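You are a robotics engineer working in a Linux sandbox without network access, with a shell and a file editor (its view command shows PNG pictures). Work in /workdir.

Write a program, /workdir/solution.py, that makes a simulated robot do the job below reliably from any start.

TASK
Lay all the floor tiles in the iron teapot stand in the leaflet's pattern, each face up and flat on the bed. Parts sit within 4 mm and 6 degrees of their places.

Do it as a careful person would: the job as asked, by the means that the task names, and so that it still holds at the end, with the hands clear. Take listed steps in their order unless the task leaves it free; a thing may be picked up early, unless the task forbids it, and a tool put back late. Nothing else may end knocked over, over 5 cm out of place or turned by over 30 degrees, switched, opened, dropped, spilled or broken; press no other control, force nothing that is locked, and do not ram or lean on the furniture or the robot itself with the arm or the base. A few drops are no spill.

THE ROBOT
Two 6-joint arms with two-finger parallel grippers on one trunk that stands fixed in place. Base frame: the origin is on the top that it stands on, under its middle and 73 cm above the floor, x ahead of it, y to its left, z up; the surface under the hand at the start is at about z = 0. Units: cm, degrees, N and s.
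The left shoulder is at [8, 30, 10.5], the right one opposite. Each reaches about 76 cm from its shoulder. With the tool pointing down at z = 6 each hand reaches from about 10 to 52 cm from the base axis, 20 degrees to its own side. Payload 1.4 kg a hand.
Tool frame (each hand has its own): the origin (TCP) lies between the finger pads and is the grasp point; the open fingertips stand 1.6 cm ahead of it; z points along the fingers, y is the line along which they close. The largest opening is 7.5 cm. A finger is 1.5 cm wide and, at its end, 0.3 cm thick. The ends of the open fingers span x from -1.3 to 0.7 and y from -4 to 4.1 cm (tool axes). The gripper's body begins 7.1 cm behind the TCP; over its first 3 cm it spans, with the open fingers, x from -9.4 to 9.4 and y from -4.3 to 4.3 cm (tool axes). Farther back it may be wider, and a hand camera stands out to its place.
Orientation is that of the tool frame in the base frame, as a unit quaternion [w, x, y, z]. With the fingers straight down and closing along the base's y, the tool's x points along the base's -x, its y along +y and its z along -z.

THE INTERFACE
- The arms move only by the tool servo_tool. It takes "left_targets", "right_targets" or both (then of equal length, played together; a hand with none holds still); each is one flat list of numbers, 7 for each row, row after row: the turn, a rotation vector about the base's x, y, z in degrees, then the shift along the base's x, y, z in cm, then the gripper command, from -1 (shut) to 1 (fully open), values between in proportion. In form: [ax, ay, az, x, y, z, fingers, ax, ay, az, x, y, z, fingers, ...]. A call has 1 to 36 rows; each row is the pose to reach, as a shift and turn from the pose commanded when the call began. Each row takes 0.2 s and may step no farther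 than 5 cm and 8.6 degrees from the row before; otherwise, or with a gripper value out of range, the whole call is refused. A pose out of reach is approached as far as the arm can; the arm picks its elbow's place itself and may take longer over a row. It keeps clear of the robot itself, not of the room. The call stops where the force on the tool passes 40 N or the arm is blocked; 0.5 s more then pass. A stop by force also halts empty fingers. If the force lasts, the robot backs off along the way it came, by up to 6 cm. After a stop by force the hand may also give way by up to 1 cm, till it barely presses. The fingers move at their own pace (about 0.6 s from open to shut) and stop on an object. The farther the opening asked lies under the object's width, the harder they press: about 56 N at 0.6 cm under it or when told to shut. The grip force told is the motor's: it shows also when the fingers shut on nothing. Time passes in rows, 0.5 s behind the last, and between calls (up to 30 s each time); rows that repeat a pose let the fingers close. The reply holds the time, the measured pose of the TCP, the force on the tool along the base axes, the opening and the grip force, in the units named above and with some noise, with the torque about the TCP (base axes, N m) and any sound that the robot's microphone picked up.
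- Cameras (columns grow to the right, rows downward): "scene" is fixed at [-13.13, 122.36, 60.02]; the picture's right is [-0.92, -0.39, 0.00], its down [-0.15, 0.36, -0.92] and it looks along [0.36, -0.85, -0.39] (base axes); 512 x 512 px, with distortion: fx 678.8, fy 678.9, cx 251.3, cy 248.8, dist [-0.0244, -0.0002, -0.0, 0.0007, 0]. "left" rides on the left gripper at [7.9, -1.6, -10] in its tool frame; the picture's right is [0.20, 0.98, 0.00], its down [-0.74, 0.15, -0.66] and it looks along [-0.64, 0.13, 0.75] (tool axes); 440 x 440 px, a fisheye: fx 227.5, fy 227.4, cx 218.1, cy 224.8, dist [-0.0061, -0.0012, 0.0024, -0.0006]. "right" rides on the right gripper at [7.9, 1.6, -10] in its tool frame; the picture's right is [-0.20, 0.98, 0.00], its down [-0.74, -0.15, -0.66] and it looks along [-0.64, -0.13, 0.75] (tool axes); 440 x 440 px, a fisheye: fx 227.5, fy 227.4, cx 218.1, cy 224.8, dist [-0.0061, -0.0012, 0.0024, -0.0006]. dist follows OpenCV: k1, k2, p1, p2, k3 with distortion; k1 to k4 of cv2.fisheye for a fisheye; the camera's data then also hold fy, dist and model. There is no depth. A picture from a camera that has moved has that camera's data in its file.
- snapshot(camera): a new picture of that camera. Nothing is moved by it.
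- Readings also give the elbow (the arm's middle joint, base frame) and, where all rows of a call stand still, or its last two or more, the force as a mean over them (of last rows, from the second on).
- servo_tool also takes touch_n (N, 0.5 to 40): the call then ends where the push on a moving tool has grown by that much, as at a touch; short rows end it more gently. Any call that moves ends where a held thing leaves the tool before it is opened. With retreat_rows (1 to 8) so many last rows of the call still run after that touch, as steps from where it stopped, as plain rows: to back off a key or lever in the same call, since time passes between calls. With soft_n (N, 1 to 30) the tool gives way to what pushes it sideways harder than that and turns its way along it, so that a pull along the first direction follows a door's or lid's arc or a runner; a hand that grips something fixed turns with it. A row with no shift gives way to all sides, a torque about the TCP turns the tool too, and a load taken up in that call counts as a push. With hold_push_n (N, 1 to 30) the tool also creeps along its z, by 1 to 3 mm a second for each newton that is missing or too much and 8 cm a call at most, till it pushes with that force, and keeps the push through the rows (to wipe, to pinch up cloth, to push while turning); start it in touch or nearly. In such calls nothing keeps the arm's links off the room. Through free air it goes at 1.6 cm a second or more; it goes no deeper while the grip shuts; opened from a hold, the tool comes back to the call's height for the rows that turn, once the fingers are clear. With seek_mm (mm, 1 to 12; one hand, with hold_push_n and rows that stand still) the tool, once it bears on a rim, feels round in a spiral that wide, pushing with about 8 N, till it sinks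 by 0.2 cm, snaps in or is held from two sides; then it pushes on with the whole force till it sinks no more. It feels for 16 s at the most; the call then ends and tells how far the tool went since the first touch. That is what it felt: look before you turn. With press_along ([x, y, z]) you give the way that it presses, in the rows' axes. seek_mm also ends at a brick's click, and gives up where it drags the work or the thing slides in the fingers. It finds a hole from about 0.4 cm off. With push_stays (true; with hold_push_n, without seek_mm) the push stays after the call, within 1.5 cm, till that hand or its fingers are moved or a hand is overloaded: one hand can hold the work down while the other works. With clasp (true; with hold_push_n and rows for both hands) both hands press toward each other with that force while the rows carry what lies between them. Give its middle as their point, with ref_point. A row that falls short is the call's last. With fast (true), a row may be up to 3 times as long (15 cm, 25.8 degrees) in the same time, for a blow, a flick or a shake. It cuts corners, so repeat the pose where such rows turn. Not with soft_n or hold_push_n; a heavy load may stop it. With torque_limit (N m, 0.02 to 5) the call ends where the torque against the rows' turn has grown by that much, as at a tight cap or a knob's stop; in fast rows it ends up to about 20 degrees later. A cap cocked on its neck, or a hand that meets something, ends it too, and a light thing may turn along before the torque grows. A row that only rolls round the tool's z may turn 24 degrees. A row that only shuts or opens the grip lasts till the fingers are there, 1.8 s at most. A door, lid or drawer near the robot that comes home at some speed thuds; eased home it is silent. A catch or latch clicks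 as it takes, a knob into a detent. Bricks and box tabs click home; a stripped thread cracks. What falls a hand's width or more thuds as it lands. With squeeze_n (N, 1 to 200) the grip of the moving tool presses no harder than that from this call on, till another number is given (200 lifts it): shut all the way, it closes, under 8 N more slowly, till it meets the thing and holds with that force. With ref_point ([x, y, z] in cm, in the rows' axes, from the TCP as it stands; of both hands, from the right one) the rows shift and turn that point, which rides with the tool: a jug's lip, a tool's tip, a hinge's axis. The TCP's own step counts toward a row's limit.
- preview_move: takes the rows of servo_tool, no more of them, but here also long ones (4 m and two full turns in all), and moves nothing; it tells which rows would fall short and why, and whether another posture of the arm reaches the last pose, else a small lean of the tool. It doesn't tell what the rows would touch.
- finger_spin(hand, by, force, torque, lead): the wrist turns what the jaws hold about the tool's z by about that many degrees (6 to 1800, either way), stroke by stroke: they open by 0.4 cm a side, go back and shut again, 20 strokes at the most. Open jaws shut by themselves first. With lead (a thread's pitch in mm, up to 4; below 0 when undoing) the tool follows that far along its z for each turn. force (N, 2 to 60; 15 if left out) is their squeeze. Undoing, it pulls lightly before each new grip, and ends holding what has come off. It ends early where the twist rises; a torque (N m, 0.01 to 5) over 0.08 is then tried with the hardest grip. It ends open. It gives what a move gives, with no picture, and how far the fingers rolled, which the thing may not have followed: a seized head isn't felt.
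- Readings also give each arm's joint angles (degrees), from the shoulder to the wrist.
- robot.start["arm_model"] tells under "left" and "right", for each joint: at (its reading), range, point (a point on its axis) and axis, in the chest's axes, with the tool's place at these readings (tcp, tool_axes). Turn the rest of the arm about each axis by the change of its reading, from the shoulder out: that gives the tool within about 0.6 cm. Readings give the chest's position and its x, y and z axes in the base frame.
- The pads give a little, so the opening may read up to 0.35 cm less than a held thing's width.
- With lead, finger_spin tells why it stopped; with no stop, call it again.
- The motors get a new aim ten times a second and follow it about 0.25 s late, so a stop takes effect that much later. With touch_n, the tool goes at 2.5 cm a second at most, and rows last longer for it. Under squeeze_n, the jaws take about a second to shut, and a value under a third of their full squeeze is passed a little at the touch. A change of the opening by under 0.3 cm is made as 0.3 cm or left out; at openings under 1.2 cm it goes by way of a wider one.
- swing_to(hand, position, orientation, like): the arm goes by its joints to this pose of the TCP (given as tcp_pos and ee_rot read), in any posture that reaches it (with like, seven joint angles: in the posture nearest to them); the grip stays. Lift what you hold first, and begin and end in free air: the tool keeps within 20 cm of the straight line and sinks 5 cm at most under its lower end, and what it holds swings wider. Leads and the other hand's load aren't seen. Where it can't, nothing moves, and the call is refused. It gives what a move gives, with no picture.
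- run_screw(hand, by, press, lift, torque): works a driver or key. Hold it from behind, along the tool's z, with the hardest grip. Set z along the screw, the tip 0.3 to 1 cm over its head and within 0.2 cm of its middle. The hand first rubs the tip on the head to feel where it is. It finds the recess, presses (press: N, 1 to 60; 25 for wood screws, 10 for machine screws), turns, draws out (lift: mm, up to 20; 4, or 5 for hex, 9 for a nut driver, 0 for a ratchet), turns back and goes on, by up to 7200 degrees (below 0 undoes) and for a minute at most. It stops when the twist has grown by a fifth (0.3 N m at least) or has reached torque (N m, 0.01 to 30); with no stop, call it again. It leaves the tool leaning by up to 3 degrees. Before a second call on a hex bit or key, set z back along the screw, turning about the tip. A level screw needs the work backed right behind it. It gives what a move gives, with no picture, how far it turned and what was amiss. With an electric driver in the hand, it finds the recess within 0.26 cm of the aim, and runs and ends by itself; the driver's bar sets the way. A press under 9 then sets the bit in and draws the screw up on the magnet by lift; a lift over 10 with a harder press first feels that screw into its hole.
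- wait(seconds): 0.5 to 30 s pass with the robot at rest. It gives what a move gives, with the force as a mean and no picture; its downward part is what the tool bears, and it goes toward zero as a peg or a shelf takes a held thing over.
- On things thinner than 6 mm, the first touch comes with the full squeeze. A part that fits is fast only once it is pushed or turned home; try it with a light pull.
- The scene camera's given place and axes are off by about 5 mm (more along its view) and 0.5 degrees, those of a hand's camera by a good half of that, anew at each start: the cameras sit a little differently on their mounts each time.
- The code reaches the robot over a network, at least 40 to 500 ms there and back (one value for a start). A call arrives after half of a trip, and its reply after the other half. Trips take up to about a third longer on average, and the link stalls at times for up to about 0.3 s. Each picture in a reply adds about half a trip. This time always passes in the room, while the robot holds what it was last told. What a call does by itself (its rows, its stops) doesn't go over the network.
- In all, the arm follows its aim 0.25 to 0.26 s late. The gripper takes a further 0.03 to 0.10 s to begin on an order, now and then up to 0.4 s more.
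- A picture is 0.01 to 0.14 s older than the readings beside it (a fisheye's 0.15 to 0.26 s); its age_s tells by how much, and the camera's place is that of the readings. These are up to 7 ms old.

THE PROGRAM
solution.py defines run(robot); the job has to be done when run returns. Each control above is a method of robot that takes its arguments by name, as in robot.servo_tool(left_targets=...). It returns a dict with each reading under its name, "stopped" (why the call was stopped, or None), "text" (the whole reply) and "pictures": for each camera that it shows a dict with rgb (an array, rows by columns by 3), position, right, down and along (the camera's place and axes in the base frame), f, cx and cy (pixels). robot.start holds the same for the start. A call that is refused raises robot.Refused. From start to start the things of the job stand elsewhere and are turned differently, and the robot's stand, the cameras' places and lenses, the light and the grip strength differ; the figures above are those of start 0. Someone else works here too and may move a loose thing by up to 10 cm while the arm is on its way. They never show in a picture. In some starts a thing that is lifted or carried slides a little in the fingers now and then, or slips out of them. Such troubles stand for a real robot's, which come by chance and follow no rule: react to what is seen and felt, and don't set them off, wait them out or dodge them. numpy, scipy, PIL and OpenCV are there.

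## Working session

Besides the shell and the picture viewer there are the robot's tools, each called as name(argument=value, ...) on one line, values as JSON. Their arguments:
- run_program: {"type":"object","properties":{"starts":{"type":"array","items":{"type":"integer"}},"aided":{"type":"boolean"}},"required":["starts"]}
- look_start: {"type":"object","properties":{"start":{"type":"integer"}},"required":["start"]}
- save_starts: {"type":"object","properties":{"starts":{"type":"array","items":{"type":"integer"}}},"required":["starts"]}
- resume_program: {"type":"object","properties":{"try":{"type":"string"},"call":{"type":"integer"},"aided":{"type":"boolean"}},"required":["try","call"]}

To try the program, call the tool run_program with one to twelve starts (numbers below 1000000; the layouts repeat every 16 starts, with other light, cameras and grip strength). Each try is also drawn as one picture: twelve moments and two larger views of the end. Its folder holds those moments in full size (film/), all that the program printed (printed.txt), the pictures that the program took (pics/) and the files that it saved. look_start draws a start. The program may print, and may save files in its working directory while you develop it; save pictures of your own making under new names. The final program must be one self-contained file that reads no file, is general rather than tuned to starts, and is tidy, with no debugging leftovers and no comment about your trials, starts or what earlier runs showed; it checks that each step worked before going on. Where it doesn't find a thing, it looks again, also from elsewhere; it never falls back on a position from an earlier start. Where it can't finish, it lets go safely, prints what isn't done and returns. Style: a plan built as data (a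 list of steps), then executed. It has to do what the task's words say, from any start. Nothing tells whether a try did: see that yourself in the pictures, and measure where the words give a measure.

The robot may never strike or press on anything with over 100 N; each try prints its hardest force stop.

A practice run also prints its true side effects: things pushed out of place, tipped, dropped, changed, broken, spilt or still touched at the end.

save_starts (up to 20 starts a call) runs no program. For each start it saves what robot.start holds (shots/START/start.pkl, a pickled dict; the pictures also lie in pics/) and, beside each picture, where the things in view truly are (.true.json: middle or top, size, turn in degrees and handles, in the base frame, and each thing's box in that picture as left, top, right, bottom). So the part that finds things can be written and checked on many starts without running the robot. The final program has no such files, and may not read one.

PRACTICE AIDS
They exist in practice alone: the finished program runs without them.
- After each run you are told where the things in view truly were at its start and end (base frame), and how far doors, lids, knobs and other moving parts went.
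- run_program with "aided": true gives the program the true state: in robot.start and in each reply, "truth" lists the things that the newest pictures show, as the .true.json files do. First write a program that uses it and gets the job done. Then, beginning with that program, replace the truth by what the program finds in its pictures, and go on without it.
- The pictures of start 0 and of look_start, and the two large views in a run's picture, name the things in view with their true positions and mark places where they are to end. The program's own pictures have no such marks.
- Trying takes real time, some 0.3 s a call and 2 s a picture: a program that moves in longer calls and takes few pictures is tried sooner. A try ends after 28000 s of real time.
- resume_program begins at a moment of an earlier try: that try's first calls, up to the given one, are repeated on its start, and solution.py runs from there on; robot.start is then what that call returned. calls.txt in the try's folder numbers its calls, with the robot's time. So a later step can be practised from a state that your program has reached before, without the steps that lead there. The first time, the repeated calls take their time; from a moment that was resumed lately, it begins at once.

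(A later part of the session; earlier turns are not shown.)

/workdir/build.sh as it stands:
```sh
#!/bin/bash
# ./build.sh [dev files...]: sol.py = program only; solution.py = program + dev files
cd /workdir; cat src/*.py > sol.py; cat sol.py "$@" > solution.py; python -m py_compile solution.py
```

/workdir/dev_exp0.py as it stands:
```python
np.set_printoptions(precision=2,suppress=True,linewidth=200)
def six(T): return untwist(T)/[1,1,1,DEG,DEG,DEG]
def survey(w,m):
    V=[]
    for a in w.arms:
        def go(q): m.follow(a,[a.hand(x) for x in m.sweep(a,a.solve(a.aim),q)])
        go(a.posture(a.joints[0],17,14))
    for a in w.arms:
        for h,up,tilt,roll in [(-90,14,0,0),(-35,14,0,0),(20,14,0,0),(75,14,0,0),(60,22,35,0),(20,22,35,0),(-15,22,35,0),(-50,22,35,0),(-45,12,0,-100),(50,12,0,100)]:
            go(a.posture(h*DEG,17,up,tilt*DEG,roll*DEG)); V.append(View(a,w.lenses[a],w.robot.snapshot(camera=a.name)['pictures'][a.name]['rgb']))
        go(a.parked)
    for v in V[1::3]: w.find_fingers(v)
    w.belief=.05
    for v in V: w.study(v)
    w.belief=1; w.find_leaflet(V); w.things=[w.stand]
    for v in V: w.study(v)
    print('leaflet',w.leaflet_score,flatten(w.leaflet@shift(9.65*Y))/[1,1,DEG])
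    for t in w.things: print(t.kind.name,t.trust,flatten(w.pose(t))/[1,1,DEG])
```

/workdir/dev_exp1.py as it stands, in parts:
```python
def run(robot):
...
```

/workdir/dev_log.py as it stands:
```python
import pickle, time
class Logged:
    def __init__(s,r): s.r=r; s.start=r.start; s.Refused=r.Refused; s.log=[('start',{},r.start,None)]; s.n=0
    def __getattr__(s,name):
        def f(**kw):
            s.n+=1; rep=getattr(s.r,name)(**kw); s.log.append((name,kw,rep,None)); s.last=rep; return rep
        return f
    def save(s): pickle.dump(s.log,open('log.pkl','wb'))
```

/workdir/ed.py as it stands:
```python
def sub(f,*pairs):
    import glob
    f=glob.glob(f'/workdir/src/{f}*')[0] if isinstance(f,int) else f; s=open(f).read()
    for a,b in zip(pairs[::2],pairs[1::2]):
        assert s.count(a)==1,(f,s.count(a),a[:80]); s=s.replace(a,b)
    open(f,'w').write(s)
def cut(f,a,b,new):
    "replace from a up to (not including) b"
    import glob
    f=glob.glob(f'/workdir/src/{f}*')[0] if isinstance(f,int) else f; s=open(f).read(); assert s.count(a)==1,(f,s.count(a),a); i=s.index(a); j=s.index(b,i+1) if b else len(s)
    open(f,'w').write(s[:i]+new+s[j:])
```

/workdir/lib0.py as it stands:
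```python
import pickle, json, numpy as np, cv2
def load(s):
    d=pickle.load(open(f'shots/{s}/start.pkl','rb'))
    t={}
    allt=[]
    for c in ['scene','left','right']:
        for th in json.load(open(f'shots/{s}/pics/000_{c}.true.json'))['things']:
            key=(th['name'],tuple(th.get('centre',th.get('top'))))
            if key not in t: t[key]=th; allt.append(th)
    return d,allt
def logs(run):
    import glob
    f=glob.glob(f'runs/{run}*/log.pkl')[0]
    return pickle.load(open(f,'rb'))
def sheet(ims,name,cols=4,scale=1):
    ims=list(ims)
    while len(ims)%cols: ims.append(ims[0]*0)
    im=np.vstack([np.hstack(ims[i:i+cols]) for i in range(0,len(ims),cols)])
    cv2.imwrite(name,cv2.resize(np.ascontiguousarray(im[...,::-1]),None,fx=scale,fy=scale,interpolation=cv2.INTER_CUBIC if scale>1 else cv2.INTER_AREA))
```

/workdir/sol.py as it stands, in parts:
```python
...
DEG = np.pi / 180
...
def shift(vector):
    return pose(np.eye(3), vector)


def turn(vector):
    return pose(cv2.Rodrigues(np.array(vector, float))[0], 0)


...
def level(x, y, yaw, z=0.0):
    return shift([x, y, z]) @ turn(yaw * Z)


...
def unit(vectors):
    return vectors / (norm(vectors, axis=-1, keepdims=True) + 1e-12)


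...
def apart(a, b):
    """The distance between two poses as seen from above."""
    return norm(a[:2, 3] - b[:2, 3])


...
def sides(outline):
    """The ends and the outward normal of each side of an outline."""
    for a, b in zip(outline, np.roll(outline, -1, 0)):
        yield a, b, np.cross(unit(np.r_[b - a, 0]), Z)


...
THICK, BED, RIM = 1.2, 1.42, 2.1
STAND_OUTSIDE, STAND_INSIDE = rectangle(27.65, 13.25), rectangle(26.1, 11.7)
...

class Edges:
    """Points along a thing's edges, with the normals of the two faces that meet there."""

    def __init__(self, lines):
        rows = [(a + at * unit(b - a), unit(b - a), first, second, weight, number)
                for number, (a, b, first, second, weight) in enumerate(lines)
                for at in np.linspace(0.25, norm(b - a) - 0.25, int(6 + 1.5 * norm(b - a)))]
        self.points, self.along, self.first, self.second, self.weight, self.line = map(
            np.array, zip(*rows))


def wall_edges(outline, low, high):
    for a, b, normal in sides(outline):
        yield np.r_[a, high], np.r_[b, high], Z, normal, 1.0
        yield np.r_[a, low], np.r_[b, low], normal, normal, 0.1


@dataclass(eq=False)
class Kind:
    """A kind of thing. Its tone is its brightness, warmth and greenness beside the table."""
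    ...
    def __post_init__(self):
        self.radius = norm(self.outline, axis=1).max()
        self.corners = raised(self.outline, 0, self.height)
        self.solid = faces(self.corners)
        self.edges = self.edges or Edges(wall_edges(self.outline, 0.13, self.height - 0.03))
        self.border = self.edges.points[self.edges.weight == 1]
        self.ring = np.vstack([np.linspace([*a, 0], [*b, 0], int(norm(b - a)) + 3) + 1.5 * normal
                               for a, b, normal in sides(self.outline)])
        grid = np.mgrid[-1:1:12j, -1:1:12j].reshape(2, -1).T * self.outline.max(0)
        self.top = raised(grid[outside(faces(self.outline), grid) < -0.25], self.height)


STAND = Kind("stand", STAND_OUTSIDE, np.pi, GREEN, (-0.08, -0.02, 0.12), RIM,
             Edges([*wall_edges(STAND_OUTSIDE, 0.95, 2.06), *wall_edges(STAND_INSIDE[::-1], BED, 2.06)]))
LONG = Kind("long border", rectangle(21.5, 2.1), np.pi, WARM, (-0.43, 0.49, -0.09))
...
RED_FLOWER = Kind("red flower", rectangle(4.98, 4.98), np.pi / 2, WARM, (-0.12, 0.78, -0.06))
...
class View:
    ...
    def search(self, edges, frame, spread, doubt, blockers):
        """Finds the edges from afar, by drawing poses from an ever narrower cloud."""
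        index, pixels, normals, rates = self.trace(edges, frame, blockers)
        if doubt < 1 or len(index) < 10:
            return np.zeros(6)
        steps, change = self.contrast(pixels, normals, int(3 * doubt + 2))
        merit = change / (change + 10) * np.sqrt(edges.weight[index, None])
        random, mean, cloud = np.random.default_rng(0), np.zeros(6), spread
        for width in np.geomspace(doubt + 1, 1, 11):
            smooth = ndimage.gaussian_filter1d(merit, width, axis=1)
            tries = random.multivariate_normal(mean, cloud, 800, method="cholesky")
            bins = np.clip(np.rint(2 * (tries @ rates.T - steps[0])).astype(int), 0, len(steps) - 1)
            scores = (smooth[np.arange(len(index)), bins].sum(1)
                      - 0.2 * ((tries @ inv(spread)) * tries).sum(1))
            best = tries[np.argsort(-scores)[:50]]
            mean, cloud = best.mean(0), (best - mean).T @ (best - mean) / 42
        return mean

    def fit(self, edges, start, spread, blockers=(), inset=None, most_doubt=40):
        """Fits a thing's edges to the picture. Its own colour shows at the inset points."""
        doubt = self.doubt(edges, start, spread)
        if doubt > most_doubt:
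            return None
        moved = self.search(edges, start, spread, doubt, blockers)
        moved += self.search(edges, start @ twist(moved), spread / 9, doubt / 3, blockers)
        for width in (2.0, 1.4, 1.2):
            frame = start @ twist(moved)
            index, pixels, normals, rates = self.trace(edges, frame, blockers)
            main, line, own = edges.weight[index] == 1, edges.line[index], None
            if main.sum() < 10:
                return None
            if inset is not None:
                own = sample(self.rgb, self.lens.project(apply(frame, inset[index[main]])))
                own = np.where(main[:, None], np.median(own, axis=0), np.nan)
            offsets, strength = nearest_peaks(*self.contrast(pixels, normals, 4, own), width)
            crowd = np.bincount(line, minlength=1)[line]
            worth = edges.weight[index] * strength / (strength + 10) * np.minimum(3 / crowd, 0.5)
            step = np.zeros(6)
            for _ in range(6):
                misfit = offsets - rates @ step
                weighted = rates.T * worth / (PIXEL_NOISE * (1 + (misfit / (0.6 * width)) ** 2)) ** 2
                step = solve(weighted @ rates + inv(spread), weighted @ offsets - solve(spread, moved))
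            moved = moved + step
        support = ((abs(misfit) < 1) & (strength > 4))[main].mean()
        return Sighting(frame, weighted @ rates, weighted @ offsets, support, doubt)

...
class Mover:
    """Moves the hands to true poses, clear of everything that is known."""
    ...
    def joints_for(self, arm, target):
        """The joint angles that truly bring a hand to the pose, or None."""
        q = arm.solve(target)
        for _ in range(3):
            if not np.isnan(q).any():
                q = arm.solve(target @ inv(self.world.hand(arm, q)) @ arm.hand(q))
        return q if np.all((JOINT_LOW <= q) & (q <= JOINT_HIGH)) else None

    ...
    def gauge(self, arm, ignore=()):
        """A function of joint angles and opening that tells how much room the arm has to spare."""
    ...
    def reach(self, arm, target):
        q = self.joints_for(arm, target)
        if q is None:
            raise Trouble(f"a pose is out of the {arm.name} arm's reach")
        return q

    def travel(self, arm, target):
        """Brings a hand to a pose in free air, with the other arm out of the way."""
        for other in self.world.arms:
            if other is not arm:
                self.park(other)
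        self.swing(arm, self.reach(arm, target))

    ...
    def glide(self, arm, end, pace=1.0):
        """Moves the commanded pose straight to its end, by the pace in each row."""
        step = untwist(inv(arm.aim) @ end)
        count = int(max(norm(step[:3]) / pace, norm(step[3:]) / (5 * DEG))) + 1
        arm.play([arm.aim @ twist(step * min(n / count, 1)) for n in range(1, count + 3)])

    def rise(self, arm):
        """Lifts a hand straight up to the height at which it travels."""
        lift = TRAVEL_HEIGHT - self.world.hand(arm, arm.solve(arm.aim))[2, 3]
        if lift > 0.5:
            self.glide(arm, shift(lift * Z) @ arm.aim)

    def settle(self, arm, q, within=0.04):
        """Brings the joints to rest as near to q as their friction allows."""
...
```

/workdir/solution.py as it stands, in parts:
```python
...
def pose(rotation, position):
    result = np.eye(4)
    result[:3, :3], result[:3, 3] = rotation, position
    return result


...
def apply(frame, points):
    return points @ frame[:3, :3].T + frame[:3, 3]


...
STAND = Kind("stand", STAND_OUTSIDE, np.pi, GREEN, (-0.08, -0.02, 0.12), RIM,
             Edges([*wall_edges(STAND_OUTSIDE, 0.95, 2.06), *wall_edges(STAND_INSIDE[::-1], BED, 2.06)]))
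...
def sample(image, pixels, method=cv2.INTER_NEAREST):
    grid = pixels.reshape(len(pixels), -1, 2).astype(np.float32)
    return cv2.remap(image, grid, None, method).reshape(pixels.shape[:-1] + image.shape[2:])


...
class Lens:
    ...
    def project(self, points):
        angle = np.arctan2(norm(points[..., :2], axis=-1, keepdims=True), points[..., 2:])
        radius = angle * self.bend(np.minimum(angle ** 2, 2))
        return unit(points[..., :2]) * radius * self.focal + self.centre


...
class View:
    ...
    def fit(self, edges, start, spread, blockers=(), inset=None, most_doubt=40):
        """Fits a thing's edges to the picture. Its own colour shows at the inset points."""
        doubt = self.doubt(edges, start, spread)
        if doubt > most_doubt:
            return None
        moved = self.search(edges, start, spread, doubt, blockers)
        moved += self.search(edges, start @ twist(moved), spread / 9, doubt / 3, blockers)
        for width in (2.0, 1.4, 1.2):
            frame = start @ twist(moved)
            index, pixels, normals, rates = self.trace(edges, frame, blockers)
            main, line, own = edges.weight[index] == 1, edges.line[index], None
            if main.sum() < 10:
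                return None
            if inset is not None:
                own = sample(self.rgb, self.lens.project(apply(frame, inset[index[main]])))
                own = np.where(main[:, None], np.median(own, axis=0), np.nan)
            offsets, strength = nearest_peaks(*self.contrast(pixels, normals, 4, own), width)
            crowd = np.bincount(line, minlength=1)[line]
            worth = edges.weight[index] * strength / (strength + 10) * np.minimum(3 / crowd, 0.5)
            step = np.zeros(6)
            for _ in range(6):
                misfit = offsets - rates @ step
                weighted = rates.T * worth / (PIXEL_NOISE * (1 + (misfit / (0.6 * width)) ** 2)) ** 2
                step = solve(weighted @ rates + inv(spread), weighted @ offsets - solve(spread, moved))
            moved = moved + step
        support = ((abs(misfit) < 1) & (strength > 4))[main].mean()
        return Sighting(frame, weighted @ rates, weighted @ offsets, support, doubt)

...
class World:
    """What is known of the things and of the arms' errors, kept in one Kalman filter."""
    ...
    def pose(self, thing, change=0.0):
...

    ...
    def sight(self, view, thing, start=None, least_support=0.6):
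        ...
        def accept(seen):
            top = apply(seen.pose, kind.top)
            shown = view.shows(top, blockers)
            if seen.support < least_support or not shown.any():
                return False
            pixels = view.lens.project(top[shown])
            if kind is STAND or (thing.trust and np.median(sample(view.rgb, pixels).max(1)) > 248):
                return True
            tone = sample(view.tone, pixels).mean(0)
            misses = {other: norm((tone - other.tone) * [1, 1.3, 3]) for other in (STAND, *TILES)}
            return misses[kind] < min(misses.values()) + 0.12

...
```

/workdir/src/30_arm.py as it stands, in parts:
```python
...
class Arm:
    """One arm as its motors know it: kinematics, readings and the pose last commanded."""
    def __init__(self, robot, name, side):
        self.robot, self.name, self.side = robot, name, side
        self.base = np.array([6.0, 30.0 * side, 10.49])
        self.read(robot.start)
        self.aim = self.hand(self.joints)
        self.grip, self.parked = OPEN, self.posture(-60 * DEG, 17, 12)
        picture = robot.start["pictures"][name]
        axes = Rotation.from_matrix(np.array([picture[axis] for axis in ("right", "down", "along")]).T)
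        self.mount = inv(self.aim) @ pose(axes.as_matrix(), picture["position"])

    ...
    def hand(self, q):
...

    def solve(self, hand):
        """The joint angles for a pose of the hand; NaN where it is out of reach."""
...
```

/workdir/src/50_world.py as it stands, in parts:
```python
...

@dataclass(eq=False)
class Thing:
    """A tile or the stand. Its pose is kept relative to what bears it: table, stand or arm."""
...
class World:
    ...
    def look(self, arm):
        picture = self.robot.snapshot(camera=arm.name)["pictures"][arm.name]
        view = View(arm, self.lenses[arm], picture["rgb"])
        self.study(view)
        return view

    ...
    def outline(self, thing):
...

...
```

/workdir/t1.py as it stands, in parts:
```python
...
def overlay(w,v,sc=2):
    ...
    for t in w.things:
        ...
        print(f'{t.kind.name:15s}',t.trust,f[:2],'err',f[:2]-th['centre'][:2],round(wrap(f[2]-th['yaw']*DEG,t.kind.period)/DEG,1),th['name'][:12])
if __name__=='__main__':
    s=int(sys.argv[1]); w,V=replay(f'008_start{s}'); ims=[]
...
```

```bash
cd /workdir; head -62 runs/009_start0/printed.txt | cut -c1-150; python - <<'E'
from lib0 import *
L=logs('009_start0'); P=[(i,l[2]['pictures'][l[1]['camera']]['rgb']) for i,l in enumerate(L) if l[0]=='snapshot'][20:]
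for i,l in enumerate(L):
    for t in l[2]['text'].split('\n'):
        if 'reach' in t: print(i,t)
ims=[]
for i,p in P:
    im=p[90:300,110:330].copy(); cv2.putText(im,str(i),(2,12),0,.4,(255,0,0)); ims.append(im)
sheet(ims,'v/a.png',9,.85)
E
```

```text
leaflet 1.05968829934841 [ 61.24   7.87 -86.54]
stand 16 [31.89  5.38 91.58]
small triangle 8 [  36.04   46.34 -102.88]
large triangle 8 [ 18.98  42.1  153.76]
small triangle 10 [  33.09   34.56 -113.39]
long border 9 [22.24  4.4  92.05]
small triangle 9 [ 47.03 -22.29 -49.79]
red flower 7 [12.43  8.49 73.02]
red flower 8 [13.74 -6.37 54.94]
large triangle 10 [ 33.34 -22.71 100.36]
short border 8 [40.78 32.54 91.5 ]
long border 8 [46.5   4.1  86.53]
short border 7 [ 15.5  -22.47  14.26]
large triangle 9 [ 45.3  -14.16 144.19]
large triangle 6 [ 46.9   38.43 134.02]
blue flower 7 [44.68 50.09 80.54]
small triangle 7 [ 30.48 -33.41  25.51]
long border left seen True call 46
 at grasp True [ 0.02  0.02 -0.04  0.01  0.05 -0.06]
 opening 2.06 10.3
  closed True [-0.01  0.    0.13 -1.9  -0.49  0.12] 2.06 sd [0.03 0.06 0.07 2.86 0.46 0.23]
  lifted True [-0.01 -0.01  0.12 -1.44 -0.45  0.2 ] 2.06 sd [0.03 0.06 0.07 2.8  0.46 0.22]
  carried True [-0.01 -0.01  0.12 -1.77 -0.47  0.17] 2.06 sd [0.04 0.06 0.07 2.82 0.48 0.21]
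  settled True [-0.01 -0.01  0.14 -1.78 -0.79  0.22] 2.06 sd [0.03 0.06 0.07 2.88 0.44 0.23]
[[-0.4  -0.25 -0.1   0.05  0.2   0.35  0.5   0.65  0.8   0.95  1.1   1.25]
 [ 0.13  0.11  0.08  0.1   0.1   0.    0.03 -0.02  0.   -0.01 -0.01 -0.01]
 [-0.25 -0.24 -0.22 -0.19 -0.17 -0.05 -0.07 -0.02 -0.03 -0.03 -0.02 -0.05]
 [ 0.71  0.7   0.66  0.61  0.55  0.23  0.22  0.11  0.11  0.1   0.1   0.1 ]
 [-0.6  -1.1  -0.4  -0.6  -0.3  -1.3   0.3   0.2   1.    2.8   3.7   2.7 ]]
  down True [-0.    0.    0.14 -1.87 -1.01 -0.01] 2.06 sd [0.03 0.06 0.07 2.86 0.44 0.23]
  released True [ 0.06  0.01  0.   -0.    0.   -0.37]
short border left seen True call 81
 at grasp True [-0.09  0.01  0.02  0.22 -0.01  0.13]
 opening 2.06 10.4
  closed True [ 0.14  0.04 -0.07 -0.33 -0.32 -0.16] 2.06 sd [0.04 0.05 0.08 2.3  0.55 0.26]
  lifted True [ 0.14  0.01 -0.07 -1.96 -0.47 -0.19] 2.06 sd [0.04 0.05 0.08 2.03 0.55 0.28]
  carried True [ 0.16 -0.01 -0.06 -2.91 -0.95 -0.24] 2.06 sd [0.03 0.04 0.07 1.74 0.55 0.28]
  settled True [ 0.13  0.01 -0.06 -1.56 -0.23 -0.15] 2.06 sd [0.04 0.05 0.08 2.19 0.55 0.27]
[[-0.4  -0.25 -0.1   0.05  0.2   0.35  0.5   0.65  0.8   0.95  1.1   1.25]
 [ 0.24  0.25  0.22  0.22  0.22  0.09  0.06  0.07 -0.03  0.01 -0.04 -0.01]
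 [ 0.    0.01 -0.01 -0.01 -0.   -0.02 -0.02 -0.02 -0.06 -0.05 -0.06 -0.06]
 [ 0.74  0.75  0.77  0.77  0.76  0.37  0.28  0.27  0.04  0.03 -0.02 -0.02]
 [-1.4   0.2  -0.8   0.7   0.2  -0.6   0.5   0.5   0.    1.5   1.6   1.9 ]]
  down True [ 0.15  0.01 -0.07 -1.22 -1.18 -0.26] 2.06 sd [0.03 0.05 0.08 2.29 0.56 0.27]
  released True [-0.08  0.04 -0.    0.    0.    0.  ]
  touch 0 0 [ 0.3  -0.03  0.23]  True
   force [-7.7, -1.3, 2.8]
   hand moved [0.13 0.06 0.  ] tile [ 0.22  0.01 -0.  ] 0.05381104735253398 True
  touch 35 0 [ 0.52 -0.03  0.22]  False
   force [3.6, 0.5, 1.0]
   hand moved [-0.21 -0.07  0.02] tile [-0.35  0.01  0.  ] 0.07456534432331989 True
  touch 45 90 [0.85 0.04 0.38]  True
   force [4.2, -0.8, 0.7]
   hand moved [-0.89 -0.04 -0.02] tile [-0.02 -0.05 -0.  ] -0.23077062388851624 True
small triangle left seen True call 147
 at grasp False [-0.04  0.03  0.1   0.01  0.06  0.1 ]
 opening 2.31 13.0
  closed False [-0.02  0.05 -0.1   0.03  0.05 -0.13] 2.31 sd [0.22 0.22 0.14 4.24 4.24 3.61]
  lifted False [-0.02  0.05 -0.1   0.03  0.05 -0.13] 2.31 sd [0.24 0.24 0.17 5.2  5.2  4.12]
  carried False [-0.02  0.05 -0.1   0.03  0.05 -0.13] 2.31 sd [0.26 0.26 0.2  6.   6.   4.58]
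  settled False [-0.02  0.05 -0.1   0.03  0.05 -0.13] 2.31 sd [0.28 0.28 0.22 6.71 6.71 5.  ]
[[-0.4  -0.25 -0.1   0.05  0.2   0.35  0.5   0.65  0.8   0.95  1.1   1.25]
267 right hand out of reach, approached as far as the arm can: row 11 (row 11: the arm would meet the robot's body; short by 0.2 cm and 7.0 degrees)
```

View /workdir/v/a.png

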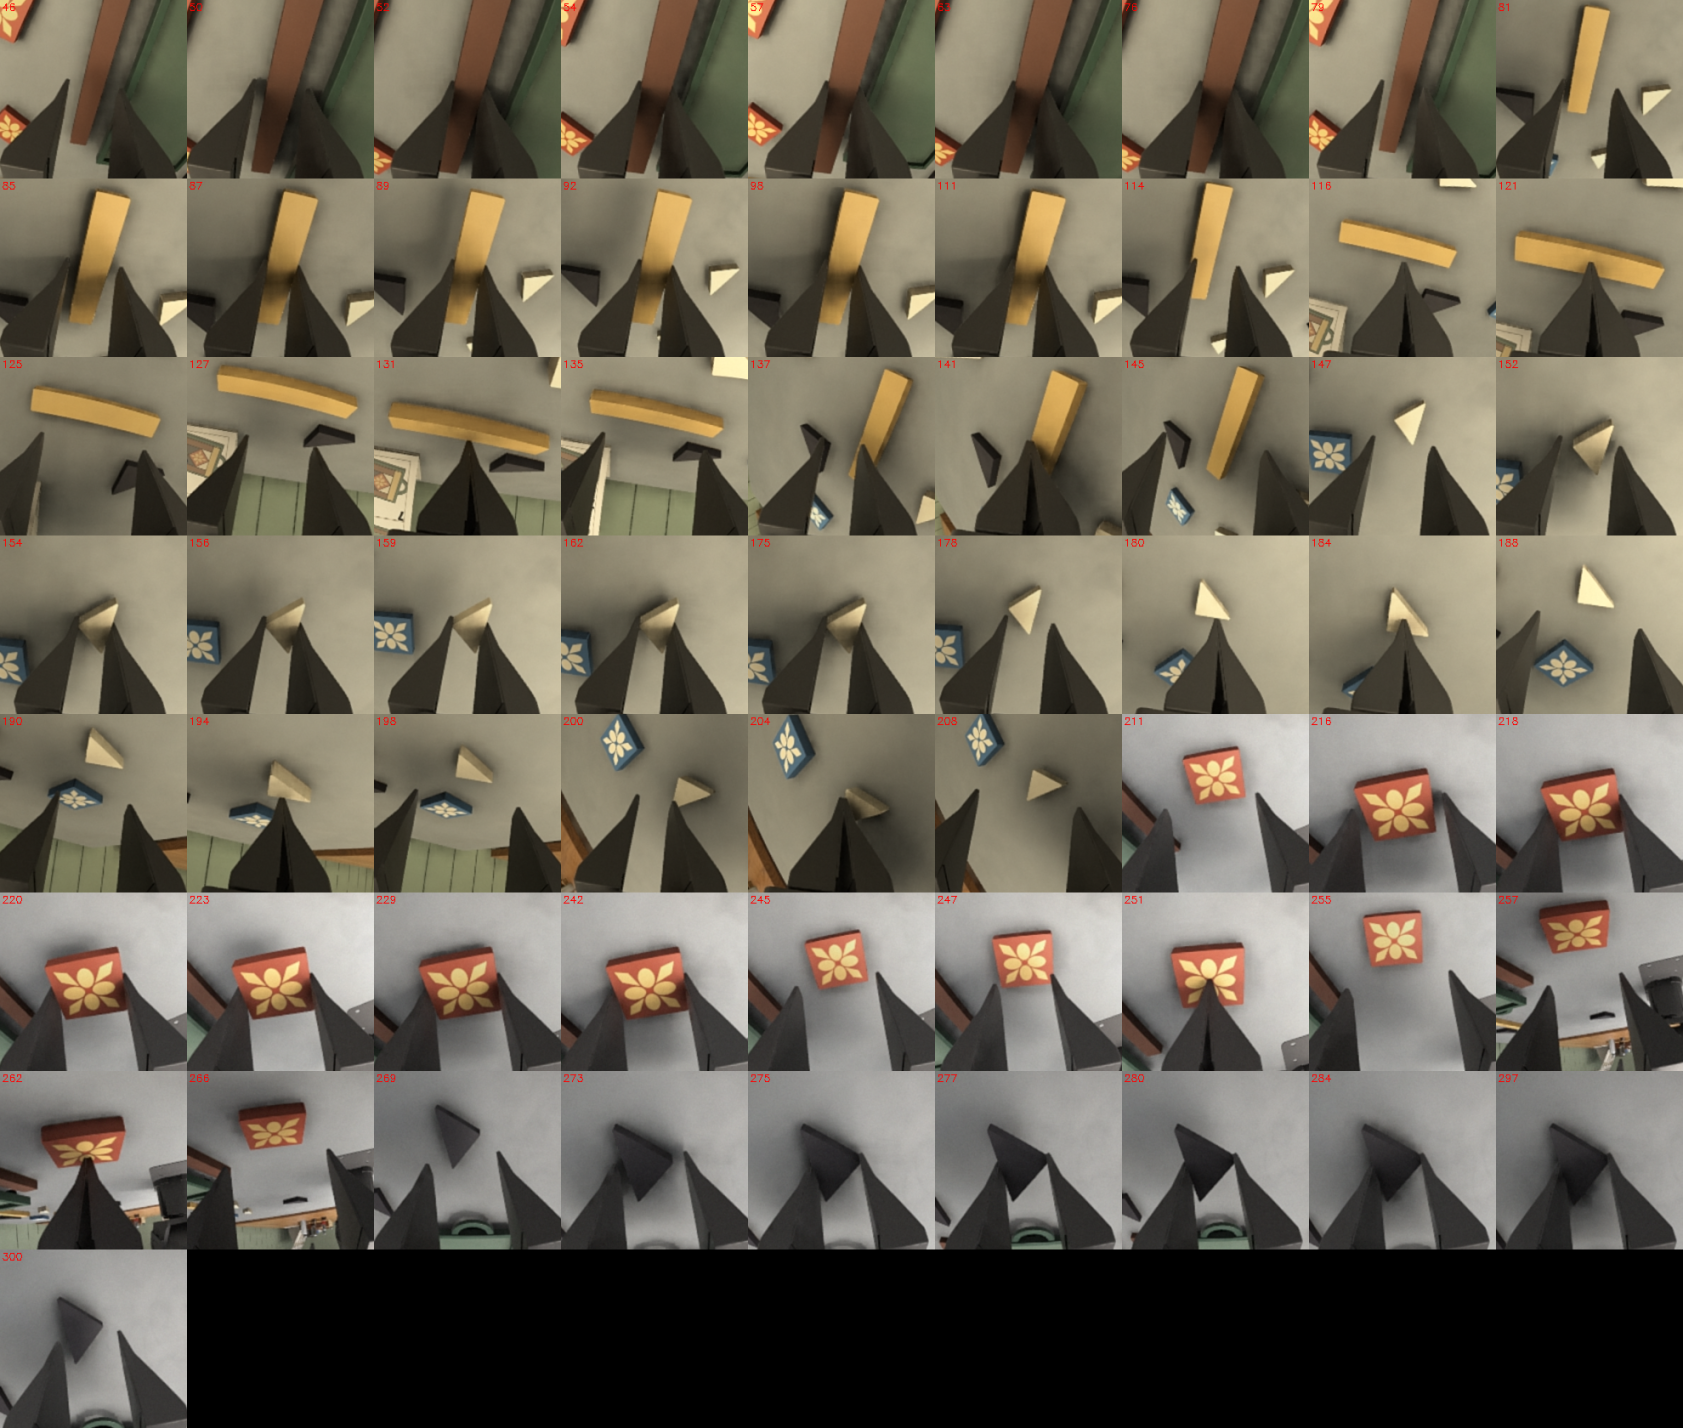

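```bash
cd /workdir && df -h . | tail -1; ls runs/009_start0/pics | head -5
python - <<'E'
from ed import *
sub(40,'''                own = sample(self.rgb, self.lens.project(apply(frame, inset[index[main]])))
                own = np.where(main[:, None], np.median(own, axis=0), np.nan)
''','''                own = sample(self.rgb, self.lens.project(apply(frame, inset[index])))
                own[~main] = np.nan
''')
sub(50,'''            if kind is STAND or (thing.trust and np.median(sample(view.rgb, pixels).max(1)) > 248):
''','''            unclear = norm(seen.pose[:3, 3]) < 17 or np.median(sample(view.rgb, pixels).max(1)) > 248
            if kind is STAND or (thing.trust and unclear):  # in the hand's shade, or overexposed
''')
E
./build.sh dev_log.py dev_exp0.py dev_exp1.py
cat > t4.py <<'E'
from t1 import *
import solution as S, t1
L=logs('009_start0')
class R:
    start=L[0][2]; Refused=KeyError; i=0
    def servo_tool(s,**k):
        if L[s.i+1][0]=='servo_tool': s.i+=1
        return [l for l in L[:s.i+1] if l[0]=='servo_tool'][-1][2]
    def snapshot(s,**k):
        s.i+=1
        while L[s.i][0]!='snapshot': s.i+=1
        return L[s.i][2]
r=R(); ims=[]; ol=S.World.look
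def look(w,a):
    v=ol(w,a)
    if r.i in (152,154,156,159,162,178,273,275,277,280,284,300): ims.append(overlay(w,v,5)[650:1130,850:1330])
    return v
S.World.look=look; S.Logged.save=lambda s:0
S.run(r); sheet(ims,'v/a.png',4,.8)
E
python t4.py | grep -A22 -E "triangle (left|right)" | grep -v "^.\[" | cut -c1-130
```

```text
/dev/vda        252G  2.0G   80G   3% /
000_left.json
000_left.png
000_right.json
000_right.png
000_scene.json
small triangle left seen True call 147
 at grasp True [-0.03  0.03  0.1   0.02  0.07  0.13]
 opening 2.31 13.0
  closed True [-0.05 -0.02 -0.14 -0.37 -0.45  0.17] 2.31 sd [0.09 0.06 0.11 2.75 1.65 1.  ]
  lifted True [-0.07 -0.02 -0.16 -0.41 -0.57  0.27] 2.31 sd [0.09 0.06 0.12 2.85 1.61 1.08]
  carried True [-0.09 -0.03 -0.19 -0.17 -0.44  0.23] 2.31 sd [0.09 0.06 0.13 2.89 1.6  1.1 ]
  settled True [-0.09 -0.01 -0.19  0.43 -0.27 -0.2 ] 2.31 sd [0.1  0.06 0.14 2.96 1.66 1.19]
  down True [-0.11 -0.02 -0.24  0.97  0.2  -0.54] 2.31 sd [0.09 0.06 0.13 2.87 1.64 1.1 ]
  released True [ 0.04 -0.21  0.   -0.   -0.   -0.11]
  touch 0 0 [0.22 0.1  0.26]  True
   force [-6.2, -3.3, 2.9]
   hand moved [ 0.07 -0.   -0.02] tile [ 0.12  0.08 -0.  ] 0.35087968114185825 True
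  touch 35 0 [0.54 0.28 0.2 ]  True
   force [2.6, 2.3, 1.0]
   hand moved [-0.3  -0.2  -0.02] tile [-0.47 -0.28  0.  ] 0.23975058485026376 True
  touch 45 90 [0.91 0.5  0.39]  True
   force [3.0, 1.0, 0.1]
   hand moved [-0.94 -0.46  0.02] tile [ 0.08  0.06 -0.  ] -0.32631862669136047 True
--
large triangle right seen True call 275
 at grasp True [ 0.02  0.03  0.02 -0.08  0.04  0.1 ]
 opening 3.36 9.7
  closed False [-0.05 -0.02 -0.02  0.09 -0.05 -0.18] 3.36 sd [0.22 0.22 0.14 4.24 4.24 3.61]
  lifted True [-0.38  0.01  0.1  -2.85 -8.59  1.35] 3.36 sd [0.07 0.06 0.13 2.98 2.29 0.77]
  carried True [-0.44  0.03  0.15 -2.42 -8.89  1.54] 3.36 sd [0.08 0.06 0.11 3.17 2.22 1.14]
  settled True [-0.52  0.16  0.32 -4.23 -3.54 -1.17] 3.36 sd [0.1  0.04 0.1  2.98 1.99 1.05]
  down False [-0.52  0.16  0.32 -4.22 -3.54 -1.16] 3.36 sd [0.14 0.11 0.14 4.23 3.6  2.26]
  released True [ 0.41 -0.09  0.    0.   -0.   -1.91]
```

View /workdir/v/a.png

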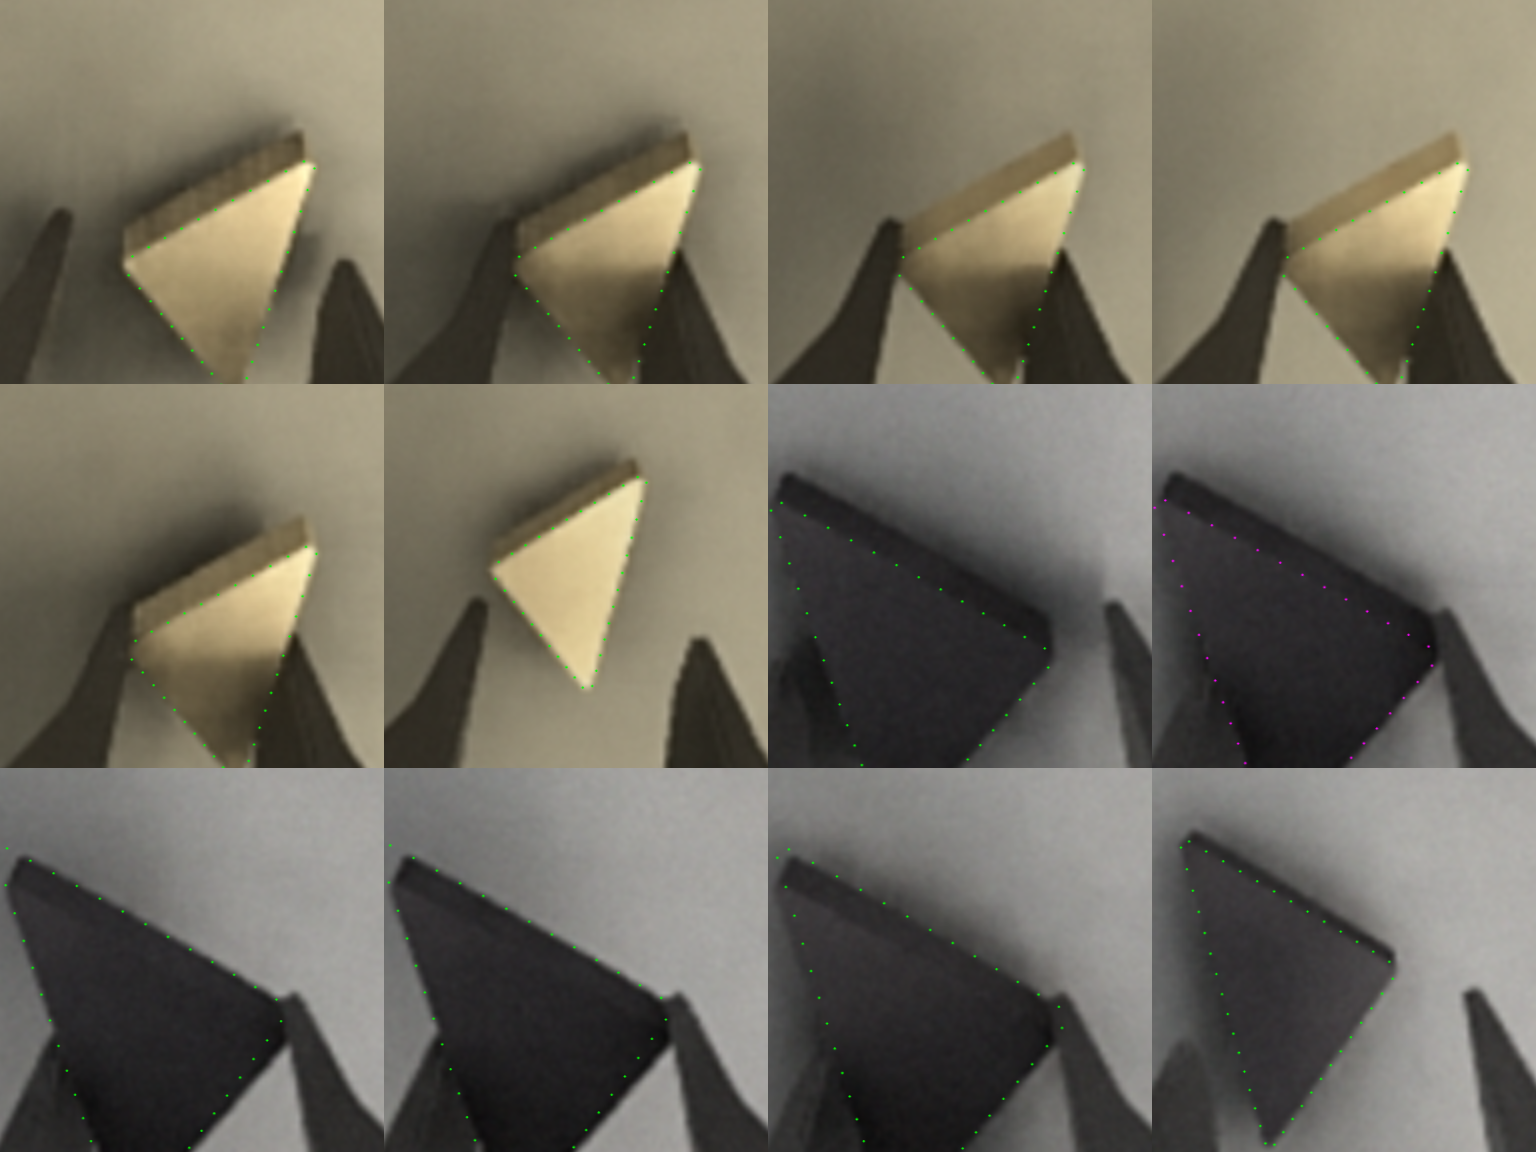

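```bash
cd /workdir && python - <<'E'
from ed import *
cut(20,'class Edges:','@dataclass(eq=False)\nclass Kind','''class Edges:
    """Points along a thing's edges, with the normals of the two faces that meet there."""

    def __init__(self, lines):
        rows = [(a + at * unit(b - a), unit(b - a), first, second, weight, number)
                for number, (a, b, first, second, weight) in enumerate(lines)
                for at in np.linspace(0.25, norm(b - a) - 0.25, int(6 + 1.5 * norm(b - a)))]
        self.points, self.along, self.first, self.second, self.weight, self.line = map(
            np.array, zip(*rows))
        self.column = np.unique(self.points[:, :2].round(3), axis=0, return_inverse=True)[1].ravel()


def wall_edges(outline, low, high, low_weight):
    for a, b, normal in sides(outline):
        yield np.r_[a, high], np.r_[b, high], Z, normal, 1.0
        yield np.r_[a, low], np.r_[b, low], normal, normal, low_weight


''')
sub(20,'0.13, self.height - 0.03))','0.05, self.height - 0.03, 0.5))','''Edges([*wall_edges(STAND_OUTSIDE, 0.95, 2.06), *wall_edges(STAND_INSIDE[::-1], BED, 2.06)]))''','''Edges([*wall_edges(STAND_OUTSIDE, 0.95, 2.06, 0.2),
                    *wall_edges(STAND_INSIDE[::-1], BED, 2.06, 0.2)]))''')
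sub(40,'''        merit = change / (change + 10) * np.sqrt(edges.weight[index, None])
''','''        sharp = change - ndimage.grey_opening(change, size=(1, 11))
        merit = sharp / (sharp + 7)
''','''            if main.sum() < 10:''','''            if len(index) < 10:''',
'''        support = ((abs(misfit) < 1) & (strength > 4))[main].mean()
''','''        columns = edges.column[index]
        support = len(set(columns[(abs(misfit) < 1) & (strength > 4)])) / len(set(columns))
''')
E
cat > dev_log.py <<'E'
import pickle, time, copy
class Logged:
    def __init__(s,r): s.r=r; s.start=r.start; s.Refused=r.Refused; s.log=[('start',{},r.start,None)]; s.n=0; s.t0=time.time()
    def __getattr__(s,name):
        def f(**kw):
            s.n+=1
            try: rep=getattr(s.r,name)(**kw)
            except s.Refused as e: s.log.append((name,kw,{'text':'REFUSED '+str(e)},None)); raise
            s.log.append((name,kw,rep,None)); s.last=rep; return rep
        return f
    def save(s): pickle.dump(s.log,open('log.pkl','wb')); pickle.dump(LOOKS,open('looks.pkl','wb'))
LOOKS={}
_look=World.look
def _logged_look(w,arm):
    ref=lambda b: b.name if isinstance(b,Arm) else w.things.index(b) if b in w.things else None
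    LOOKS[w.robot.n+1]=dict(state=w.state.copy(),spread=w.spread.copy(),leaflet=w.leaflet,arm=arm.name,last=[w.last_joints[a] for a in w.arms],
        arms=[(a.joints,a.aim,a.opening,a.grip) for a in w.arms],things=[(t.kind.name,t.part,ref(t.bearer),t.anchor,t.trust,t.nearest) for t in w.things])
    return _look(w,arm)
World.look=_logged_look
E
cat > dev_exp2.py <<'E'
def run(robot):
    robot=Logged(robot)
    try:
        arms=[Arm(robot,'left',1),Arm(robot,'right',-1)]; w=World(robot,arms); m=Mover(w); survey(w,m); a=arms[0]
        R=lambda t:apart(w.pose(t),shift(a.base))
        far=sorted([t for t in w.tiles if w.pose(t)[0,3]>56 and t.trust>1],key=R)
        tests=[[(45,0,2.5),(45,90,2.5),(45,40,2.5)],[(50,0,2.5),(55,40,2.5),(55,-40,2.5),(55,90,4)],[(63,45,3),(63,90,3),(63,-45,3)],[(65,50,3),(65,90,3),(65,-50,3)]]
        for t,T_ in zip(far,tests):
          for tilt,roll,press in T_:
            try:
                def target():
                    P=w.pose(t); c=apply(P,np.r_[t.kind.outline.mean(0),THICK]); d=unit((c-a.base)*[1,1,0]); c=c-d*(1 if t.kind is RED_FLOWER else 0)
                    T=level(c[0],c[1],np.arctan2(d[1],d[0]),THICK)@turn(-tilt*DEG*Y)@turn(roll*DEG*Z)
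                    return T@shift([.59*(abs(roll)<80),-.3*np.sign(roll),.25]),d
                def again(t,P):
                    v=w.look(a); return min([x for x in w.tiles if x.kind is t.kind and x.seen_in is v] or [t],key=lambda x:apart(w.pose(x),P))
                T,d=target(); a.grip=0; print(t.kind.name,round(R(t),1),tilt,roll,press,'room',round(m.gauge(a,[t])(m.joints_for(a,T),0),2),'call',robot.n)
                if m.gauge(a,[t])(m.joints_for(a,T),0)<-.3: continue
                m.travel(a,shift(4*Z-2*d)@T); t=again(t,w.pose(t)); T,d=target(); P=w.pose(t)
                m.settle(a,m.reach(a,shift(1*Z)@T),.15); qf=m.reach(a,T)
                m.glide(a,shift(-press*Z)@a.hand(qf) if R(t)<60 else a.hand(qf+np.eye(6)[1]*press/R(t)),.3); print('  touch',(w.hand(a)-T)[:3,3],robot.last[a.name+'_wrist_force'],(a.solve(a.aim)-a.joints)/DEG); robot.snapshot(camera='left')
                m.glide(a,shift(-d*3.5)@a.aim,.4); print('  drag',(w.hand(a)-T)[:3,3],robot.last[a.name+'_wrist_force'],(a.solve(a.aim)-a.joints)/DEG); robot.snapshot(camera='left')
                m.rise(a); t=again(t,P); print('  tile',(w.pose(t)-P)[:2,3],round(six(inv(P)@w.pose(t))[5]))
            except Trouble as e:
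                print('TROUBLE',e); m.rise(a)
    finally: robot.save()
E
./build.sh dev_log.py dev_exp0.py dev_exp1.py; python t4.py | grep -E "seen|closed|lifted|carried|settled|down|released" | cut -c1-62 | paste - - ; sed -i '/for t in w.things: print(t.kind.name,t.trust/d' dev_exp0.py; ./build.sh dev_log.py dev_exp0.py dev_exp2.py
```

```text
Traceback (most recent call last):
  File "/workdir/t4.py", line 19, in <module>
    S.run(r); sheet(ims,'v/a.png',4,.8)
    ~~~~~^^^
  File "/workdir/solution.py", line 1044, in run
    arms=[Arm(robot,'left',1),Arm(robot,'right',-1)]; w=World(robot,arms); m=Mover(w); survey(w,m)
                                                                                       ~~~~~~^^^^^
  File "/workdir/solution.py", line 1037, in survey
    w.belief=1; w.find_leaflet(V); w.things=[w.stand]
                ~~~~~~~~~~~~~~^^^
  File "/workdir/solution.py", line 840, in find_leaflet
    best = self.pose(self.stand)
  File "/workdir/solution.py", line 639, in pose
    local = thing.anchor @ twist((self.state + change)[thing.part])
            ^^^^^^^^^^^^
AttributeError: 'NoneType' object has no attribute 'anchor'
```

run_program(starts=[2], aided=true)

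```text
start 2: the program crashed; ended at 238 s after 105 calls; force stops 0; side effects: trivet blue0 is still touched; picture: runs/010_start2/film.png
truly, at the start (base frame, cm): iron teapot stand middle [42.0, 17.2, 1.1], turned -134.0 degrees; long border tile middle [55.2, 15.5, 0.6], turned -135.0 degrees; long border tile middle [32.0, 22.4, 0.6], turned 44.0 degrees; short border tile middle [44.2, 40.3, 0.6], turned -42.0 degrees; short border tile middle [28.7, -21.6, 0.6], turned -156.0 degrees; small triangle tile middle [59.3, 37.5, 0.6], turned 122.0 degrees; small triangle tile middle [79.0, 23.8, 0.6], turned 122.0 degrees; small triangle tile middle [18.0, -21.3, 0.6], turned 29.0 degrees; small triangle tile middle [17.2, 1.6, 0.6], turned -150.0 degrees; large triangle tile middle [49.4, 60.0, 0.6], turned 17.0 degrees; large triangle tile middle [34.0, 47.0, 0.6], turned 15.0 degrees; large triangle tile middle [18.3, 25.6, 0.6], turned 147.0 degrees; flower tile middle [77.4, 42.2, 0.6], turned 115.0 degrees; flower tile middle [22.6, -5.1, 0.6], turned -62.0 degrees; flower tile middle [70.2, 35.7, 0.6], turned 119.0 degrees; tile leaflet middle [63.9, -0.7, 13.3], turned -131.0 degrees
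truly, at the end (base frame, cm): iron teapot stand middle [42.0, 17.2, 1.1], turned -134.0 degrees; long border tile middle [55.2, 15.5, 0.6], turned -135.0 degrees; long border tile middle [32.0, 22.4, 0.6], turned 44.0 degrees; short border tile middle [44.2, 40.3, 0.6], turned -42.0 degrees; short border tile middle [28.7, -21.6, 0.6], turned -156.0 degrees; small triangle tile middle [55.3, 36.3, 0.6], turned 125.0 degrees; small triangle tile middle [79.0, 23.8, 0.6], turned 122.0 degrees; small triangle tile middle [18.0, -21.3, 0.6], turned 29.0 degrees; small triangle tile middle [17.2, 1.6, 0.6], turned -150.0 degrees; large triangle tile middle [49.4, 60.0, 0.6], turned 17.0 degrees; large triangle tile middle [34.0, 47.0, 0.6], turned 15.0 degrees; large triangle tile middle [18.3, 25.6, 0.6], turned 147.0 degrees; flower tile middle [77.4, 42.2, 0.6], turned 115.0 degrees; flower tile middle [22.6, -5.1, 0.6], turned -62.0 degrees; flower tile middle [68.4, 35.5, 0.6], turned 125.0 degrees; tile leaflet middle [63.9, -0.7, 13.3], turned -131.0 degrees
7  0.15 -0.29] [-0.7, 0.3, 2.3] [ 0.2   1.55  1.31 -0.57  0.63  0.06]
  drag [-1.31 -0.15 -0.47] [5.9, 1.7, 2.1] [ 0.03 -0.18  1.88  3.19  0.53 -0.21]
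  tile [-3.87 -1.14] 4
blue flower 63.5 50 0 2.5 room -0.11 call 76
  touch [ 0.2   0.02 -0.09] [0.8, 0.3, 2.7] [ 0.08  1.52  1.   -0.4   0.26  0.02]
  drag [-1.83 -0.12 -0.11] [6.3, 1.2, 3.4] [ 0.05  0.15  1.48  3.67  0.23 -0.  ]
  tile [0.   0.01] 0
blue flower 63.6 55 40 2.5 room 0.66 call 87
  touch [ 0.1   0.02 -0.21] [-3.3, -0.4, 2.7] [-0.04  1.61  0.78 -0.56 -0.18 -0.04]
  drag [-1.86 -0.2  -0.24] [7.1, 0.1, 1.9] [-0.2  -0.39  1.95  3.46 -0.21 -0.42]
  tile [-0.01 -0.  ] 0
blue flower 63.5 55 -40 2.5 room -0.59 call 97
blue flower 63.5 55 90 4 room 1.33 call 97
  touch [ 0.48  0.13 -0.19] [-4.5, 0.0, 4.1] [ 0.01  2.46  0.61  1.33 -0.13 -0.19]
TROUBLE the left arm stopped: it fell short
Traceback (most recent call last):
  File "solution.py", line 1061, in run
    m.glide(a,shift(-d*3.5)@a.aim,.4); print('  drag',(w.hand(a)-T)[:3,3],robot.last[a.name+'_wrist_force'],(a.solve(a.aim)-a.joints)/DEG); robot.snapshot(camera='left')
    ~~~~~~~^^^^^^^^^^^^^^^^^^^^^^^^^^
  File "solution.py", line 988, in glide
    arm.play([arm.aim @ twist(step * min(n / count, 1)) for n in range(1, count + 3)])
    ~~~~~~~~^^^^^^^^^^^^^^^^^^^^^^^^^^^^^^^^^^^^^^^^^^^^^^^^^^^^^^^^^^^^^^^^^^^^^^^^^^
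  File "solution.py", line 333, in play
    raise Trouble(f"the {self.name} arm stopped: {reply['stopped'] or 'it fell short'}")
<run_path>.Trouble: the left arm stopped: it fell short

During handling of the above exception, another exception occurred:

Traceback (most recent call last):
  File "solution.py", line 1064, in run
    print('TROUBLE',e); m.rise(a)
                        ~~~~~~^^^
  File "solution.py", line 994, in rise
    self.glide(arm, shift(lift * Z) @ arm.aim)
    ~~~~~~~~~~^^^^^^^^^^^^^^^^^^^^^^^^^^^^^^^^
  File "solution.py", line 988, in glide
    arm.play([arm.aim @ twist(step * min(n / count, 1)) for n in range(1, count + 3)])
    ~~~~~~~~^^^^^^^^^^^^^^^^^^^^^^^^^^^^^^^^^^^^^^^^^^^^^^^^^^^^^^^^^^^^^^^^^^^^^^^^^^
  File "solution.py", line 333, in play
    raise Trouble(f"the {self.name} arm stopped: {reply['stopped'] or 'it fell short'}")
<run_path>.Trouble: the left arm stopped: it fell short
```

```bash
cd /workdir && head -14 runs/010_start2/printed.txt; cat > crops.py <<'E'
from lib0 import *; import sys
def crops(run,lo,hi,cols=8,box=(90,300,110,330),sc=.85):
    L=logs(run); ims=[]
    for i,l in enumerate(L):
        if lo<=i<=hi:
            for t in l[2]['text'].split('\n'):
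                if any(k in t for k in ('reach','leant','stopped','sound','REFUSED','heard')): print(i,t[:250])
            if l[0]=='snapshot':
                im=l[2]['pictures'][l[1]['camera']]['rgb'][box[0]:box[1],box[2]:box[3]].copy(); cv2.putText(im,str(i),(2,12),0,.4,(255,0,0)); ims.append(im)
    sheet(ims,'v/a.png',cols,sc)
if __name__=='__main__': crops(sys.argv[1],*map(eval,sys.argv[2:]))
E
python crops.py 010_start2 45 200
```

```text
leaflet 1.1067483736088082 [  62.25   -1.34 -130.29]
small triangle 53.4 45 0 2.5 room 0.15 call 44
  touch [ 0.75  0.16 -0.12] [-0.1, -0.2, 3.3] [ 0.04  1.95  1.03 -0.39 -0.09 -0.08]
  drag [-1.27 -0.09 -0.07] [5.3, 0.9, 3.0] [ 0.02  0.35  2.12  2.6  -0.13 -0.1 ]
  tile [ 0.01 -0.  ] 0
small triangle 52.9 45 90 2.5 room 1.35 call 55
  touch [ 0.67  0.27 -0.23] [-0.3, -1.0, 4.1] [ 0.07  2.    0.92 -0.61 -0.13 -0.04]
  drag [-1.63 -0.33 -0.21] [3.7, 0.5, 0.8] [-0.26  0.38  1.79  2.25  0.2  -0.68]
  tile [-0.04  0.  ] 0
small triangle 52.9 45 40 2.5 room 0.75 call 66
  touch [ 0.77  0.15 -0.29] [-0.7, 0.3, 2.3] [ 0.2   1.55  1.31 -0.57  0.63  0.06]
  drag [-1.31 -0.15 -0.47] [5.9, 1.7, 2.1] [ 0.03 -0.18  1.88  3.19  0.53 -0.21]
  tile [-3.87 -1.14] 4
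blue flower 63.5 50 0 2.5 room -0.11 call 76
```

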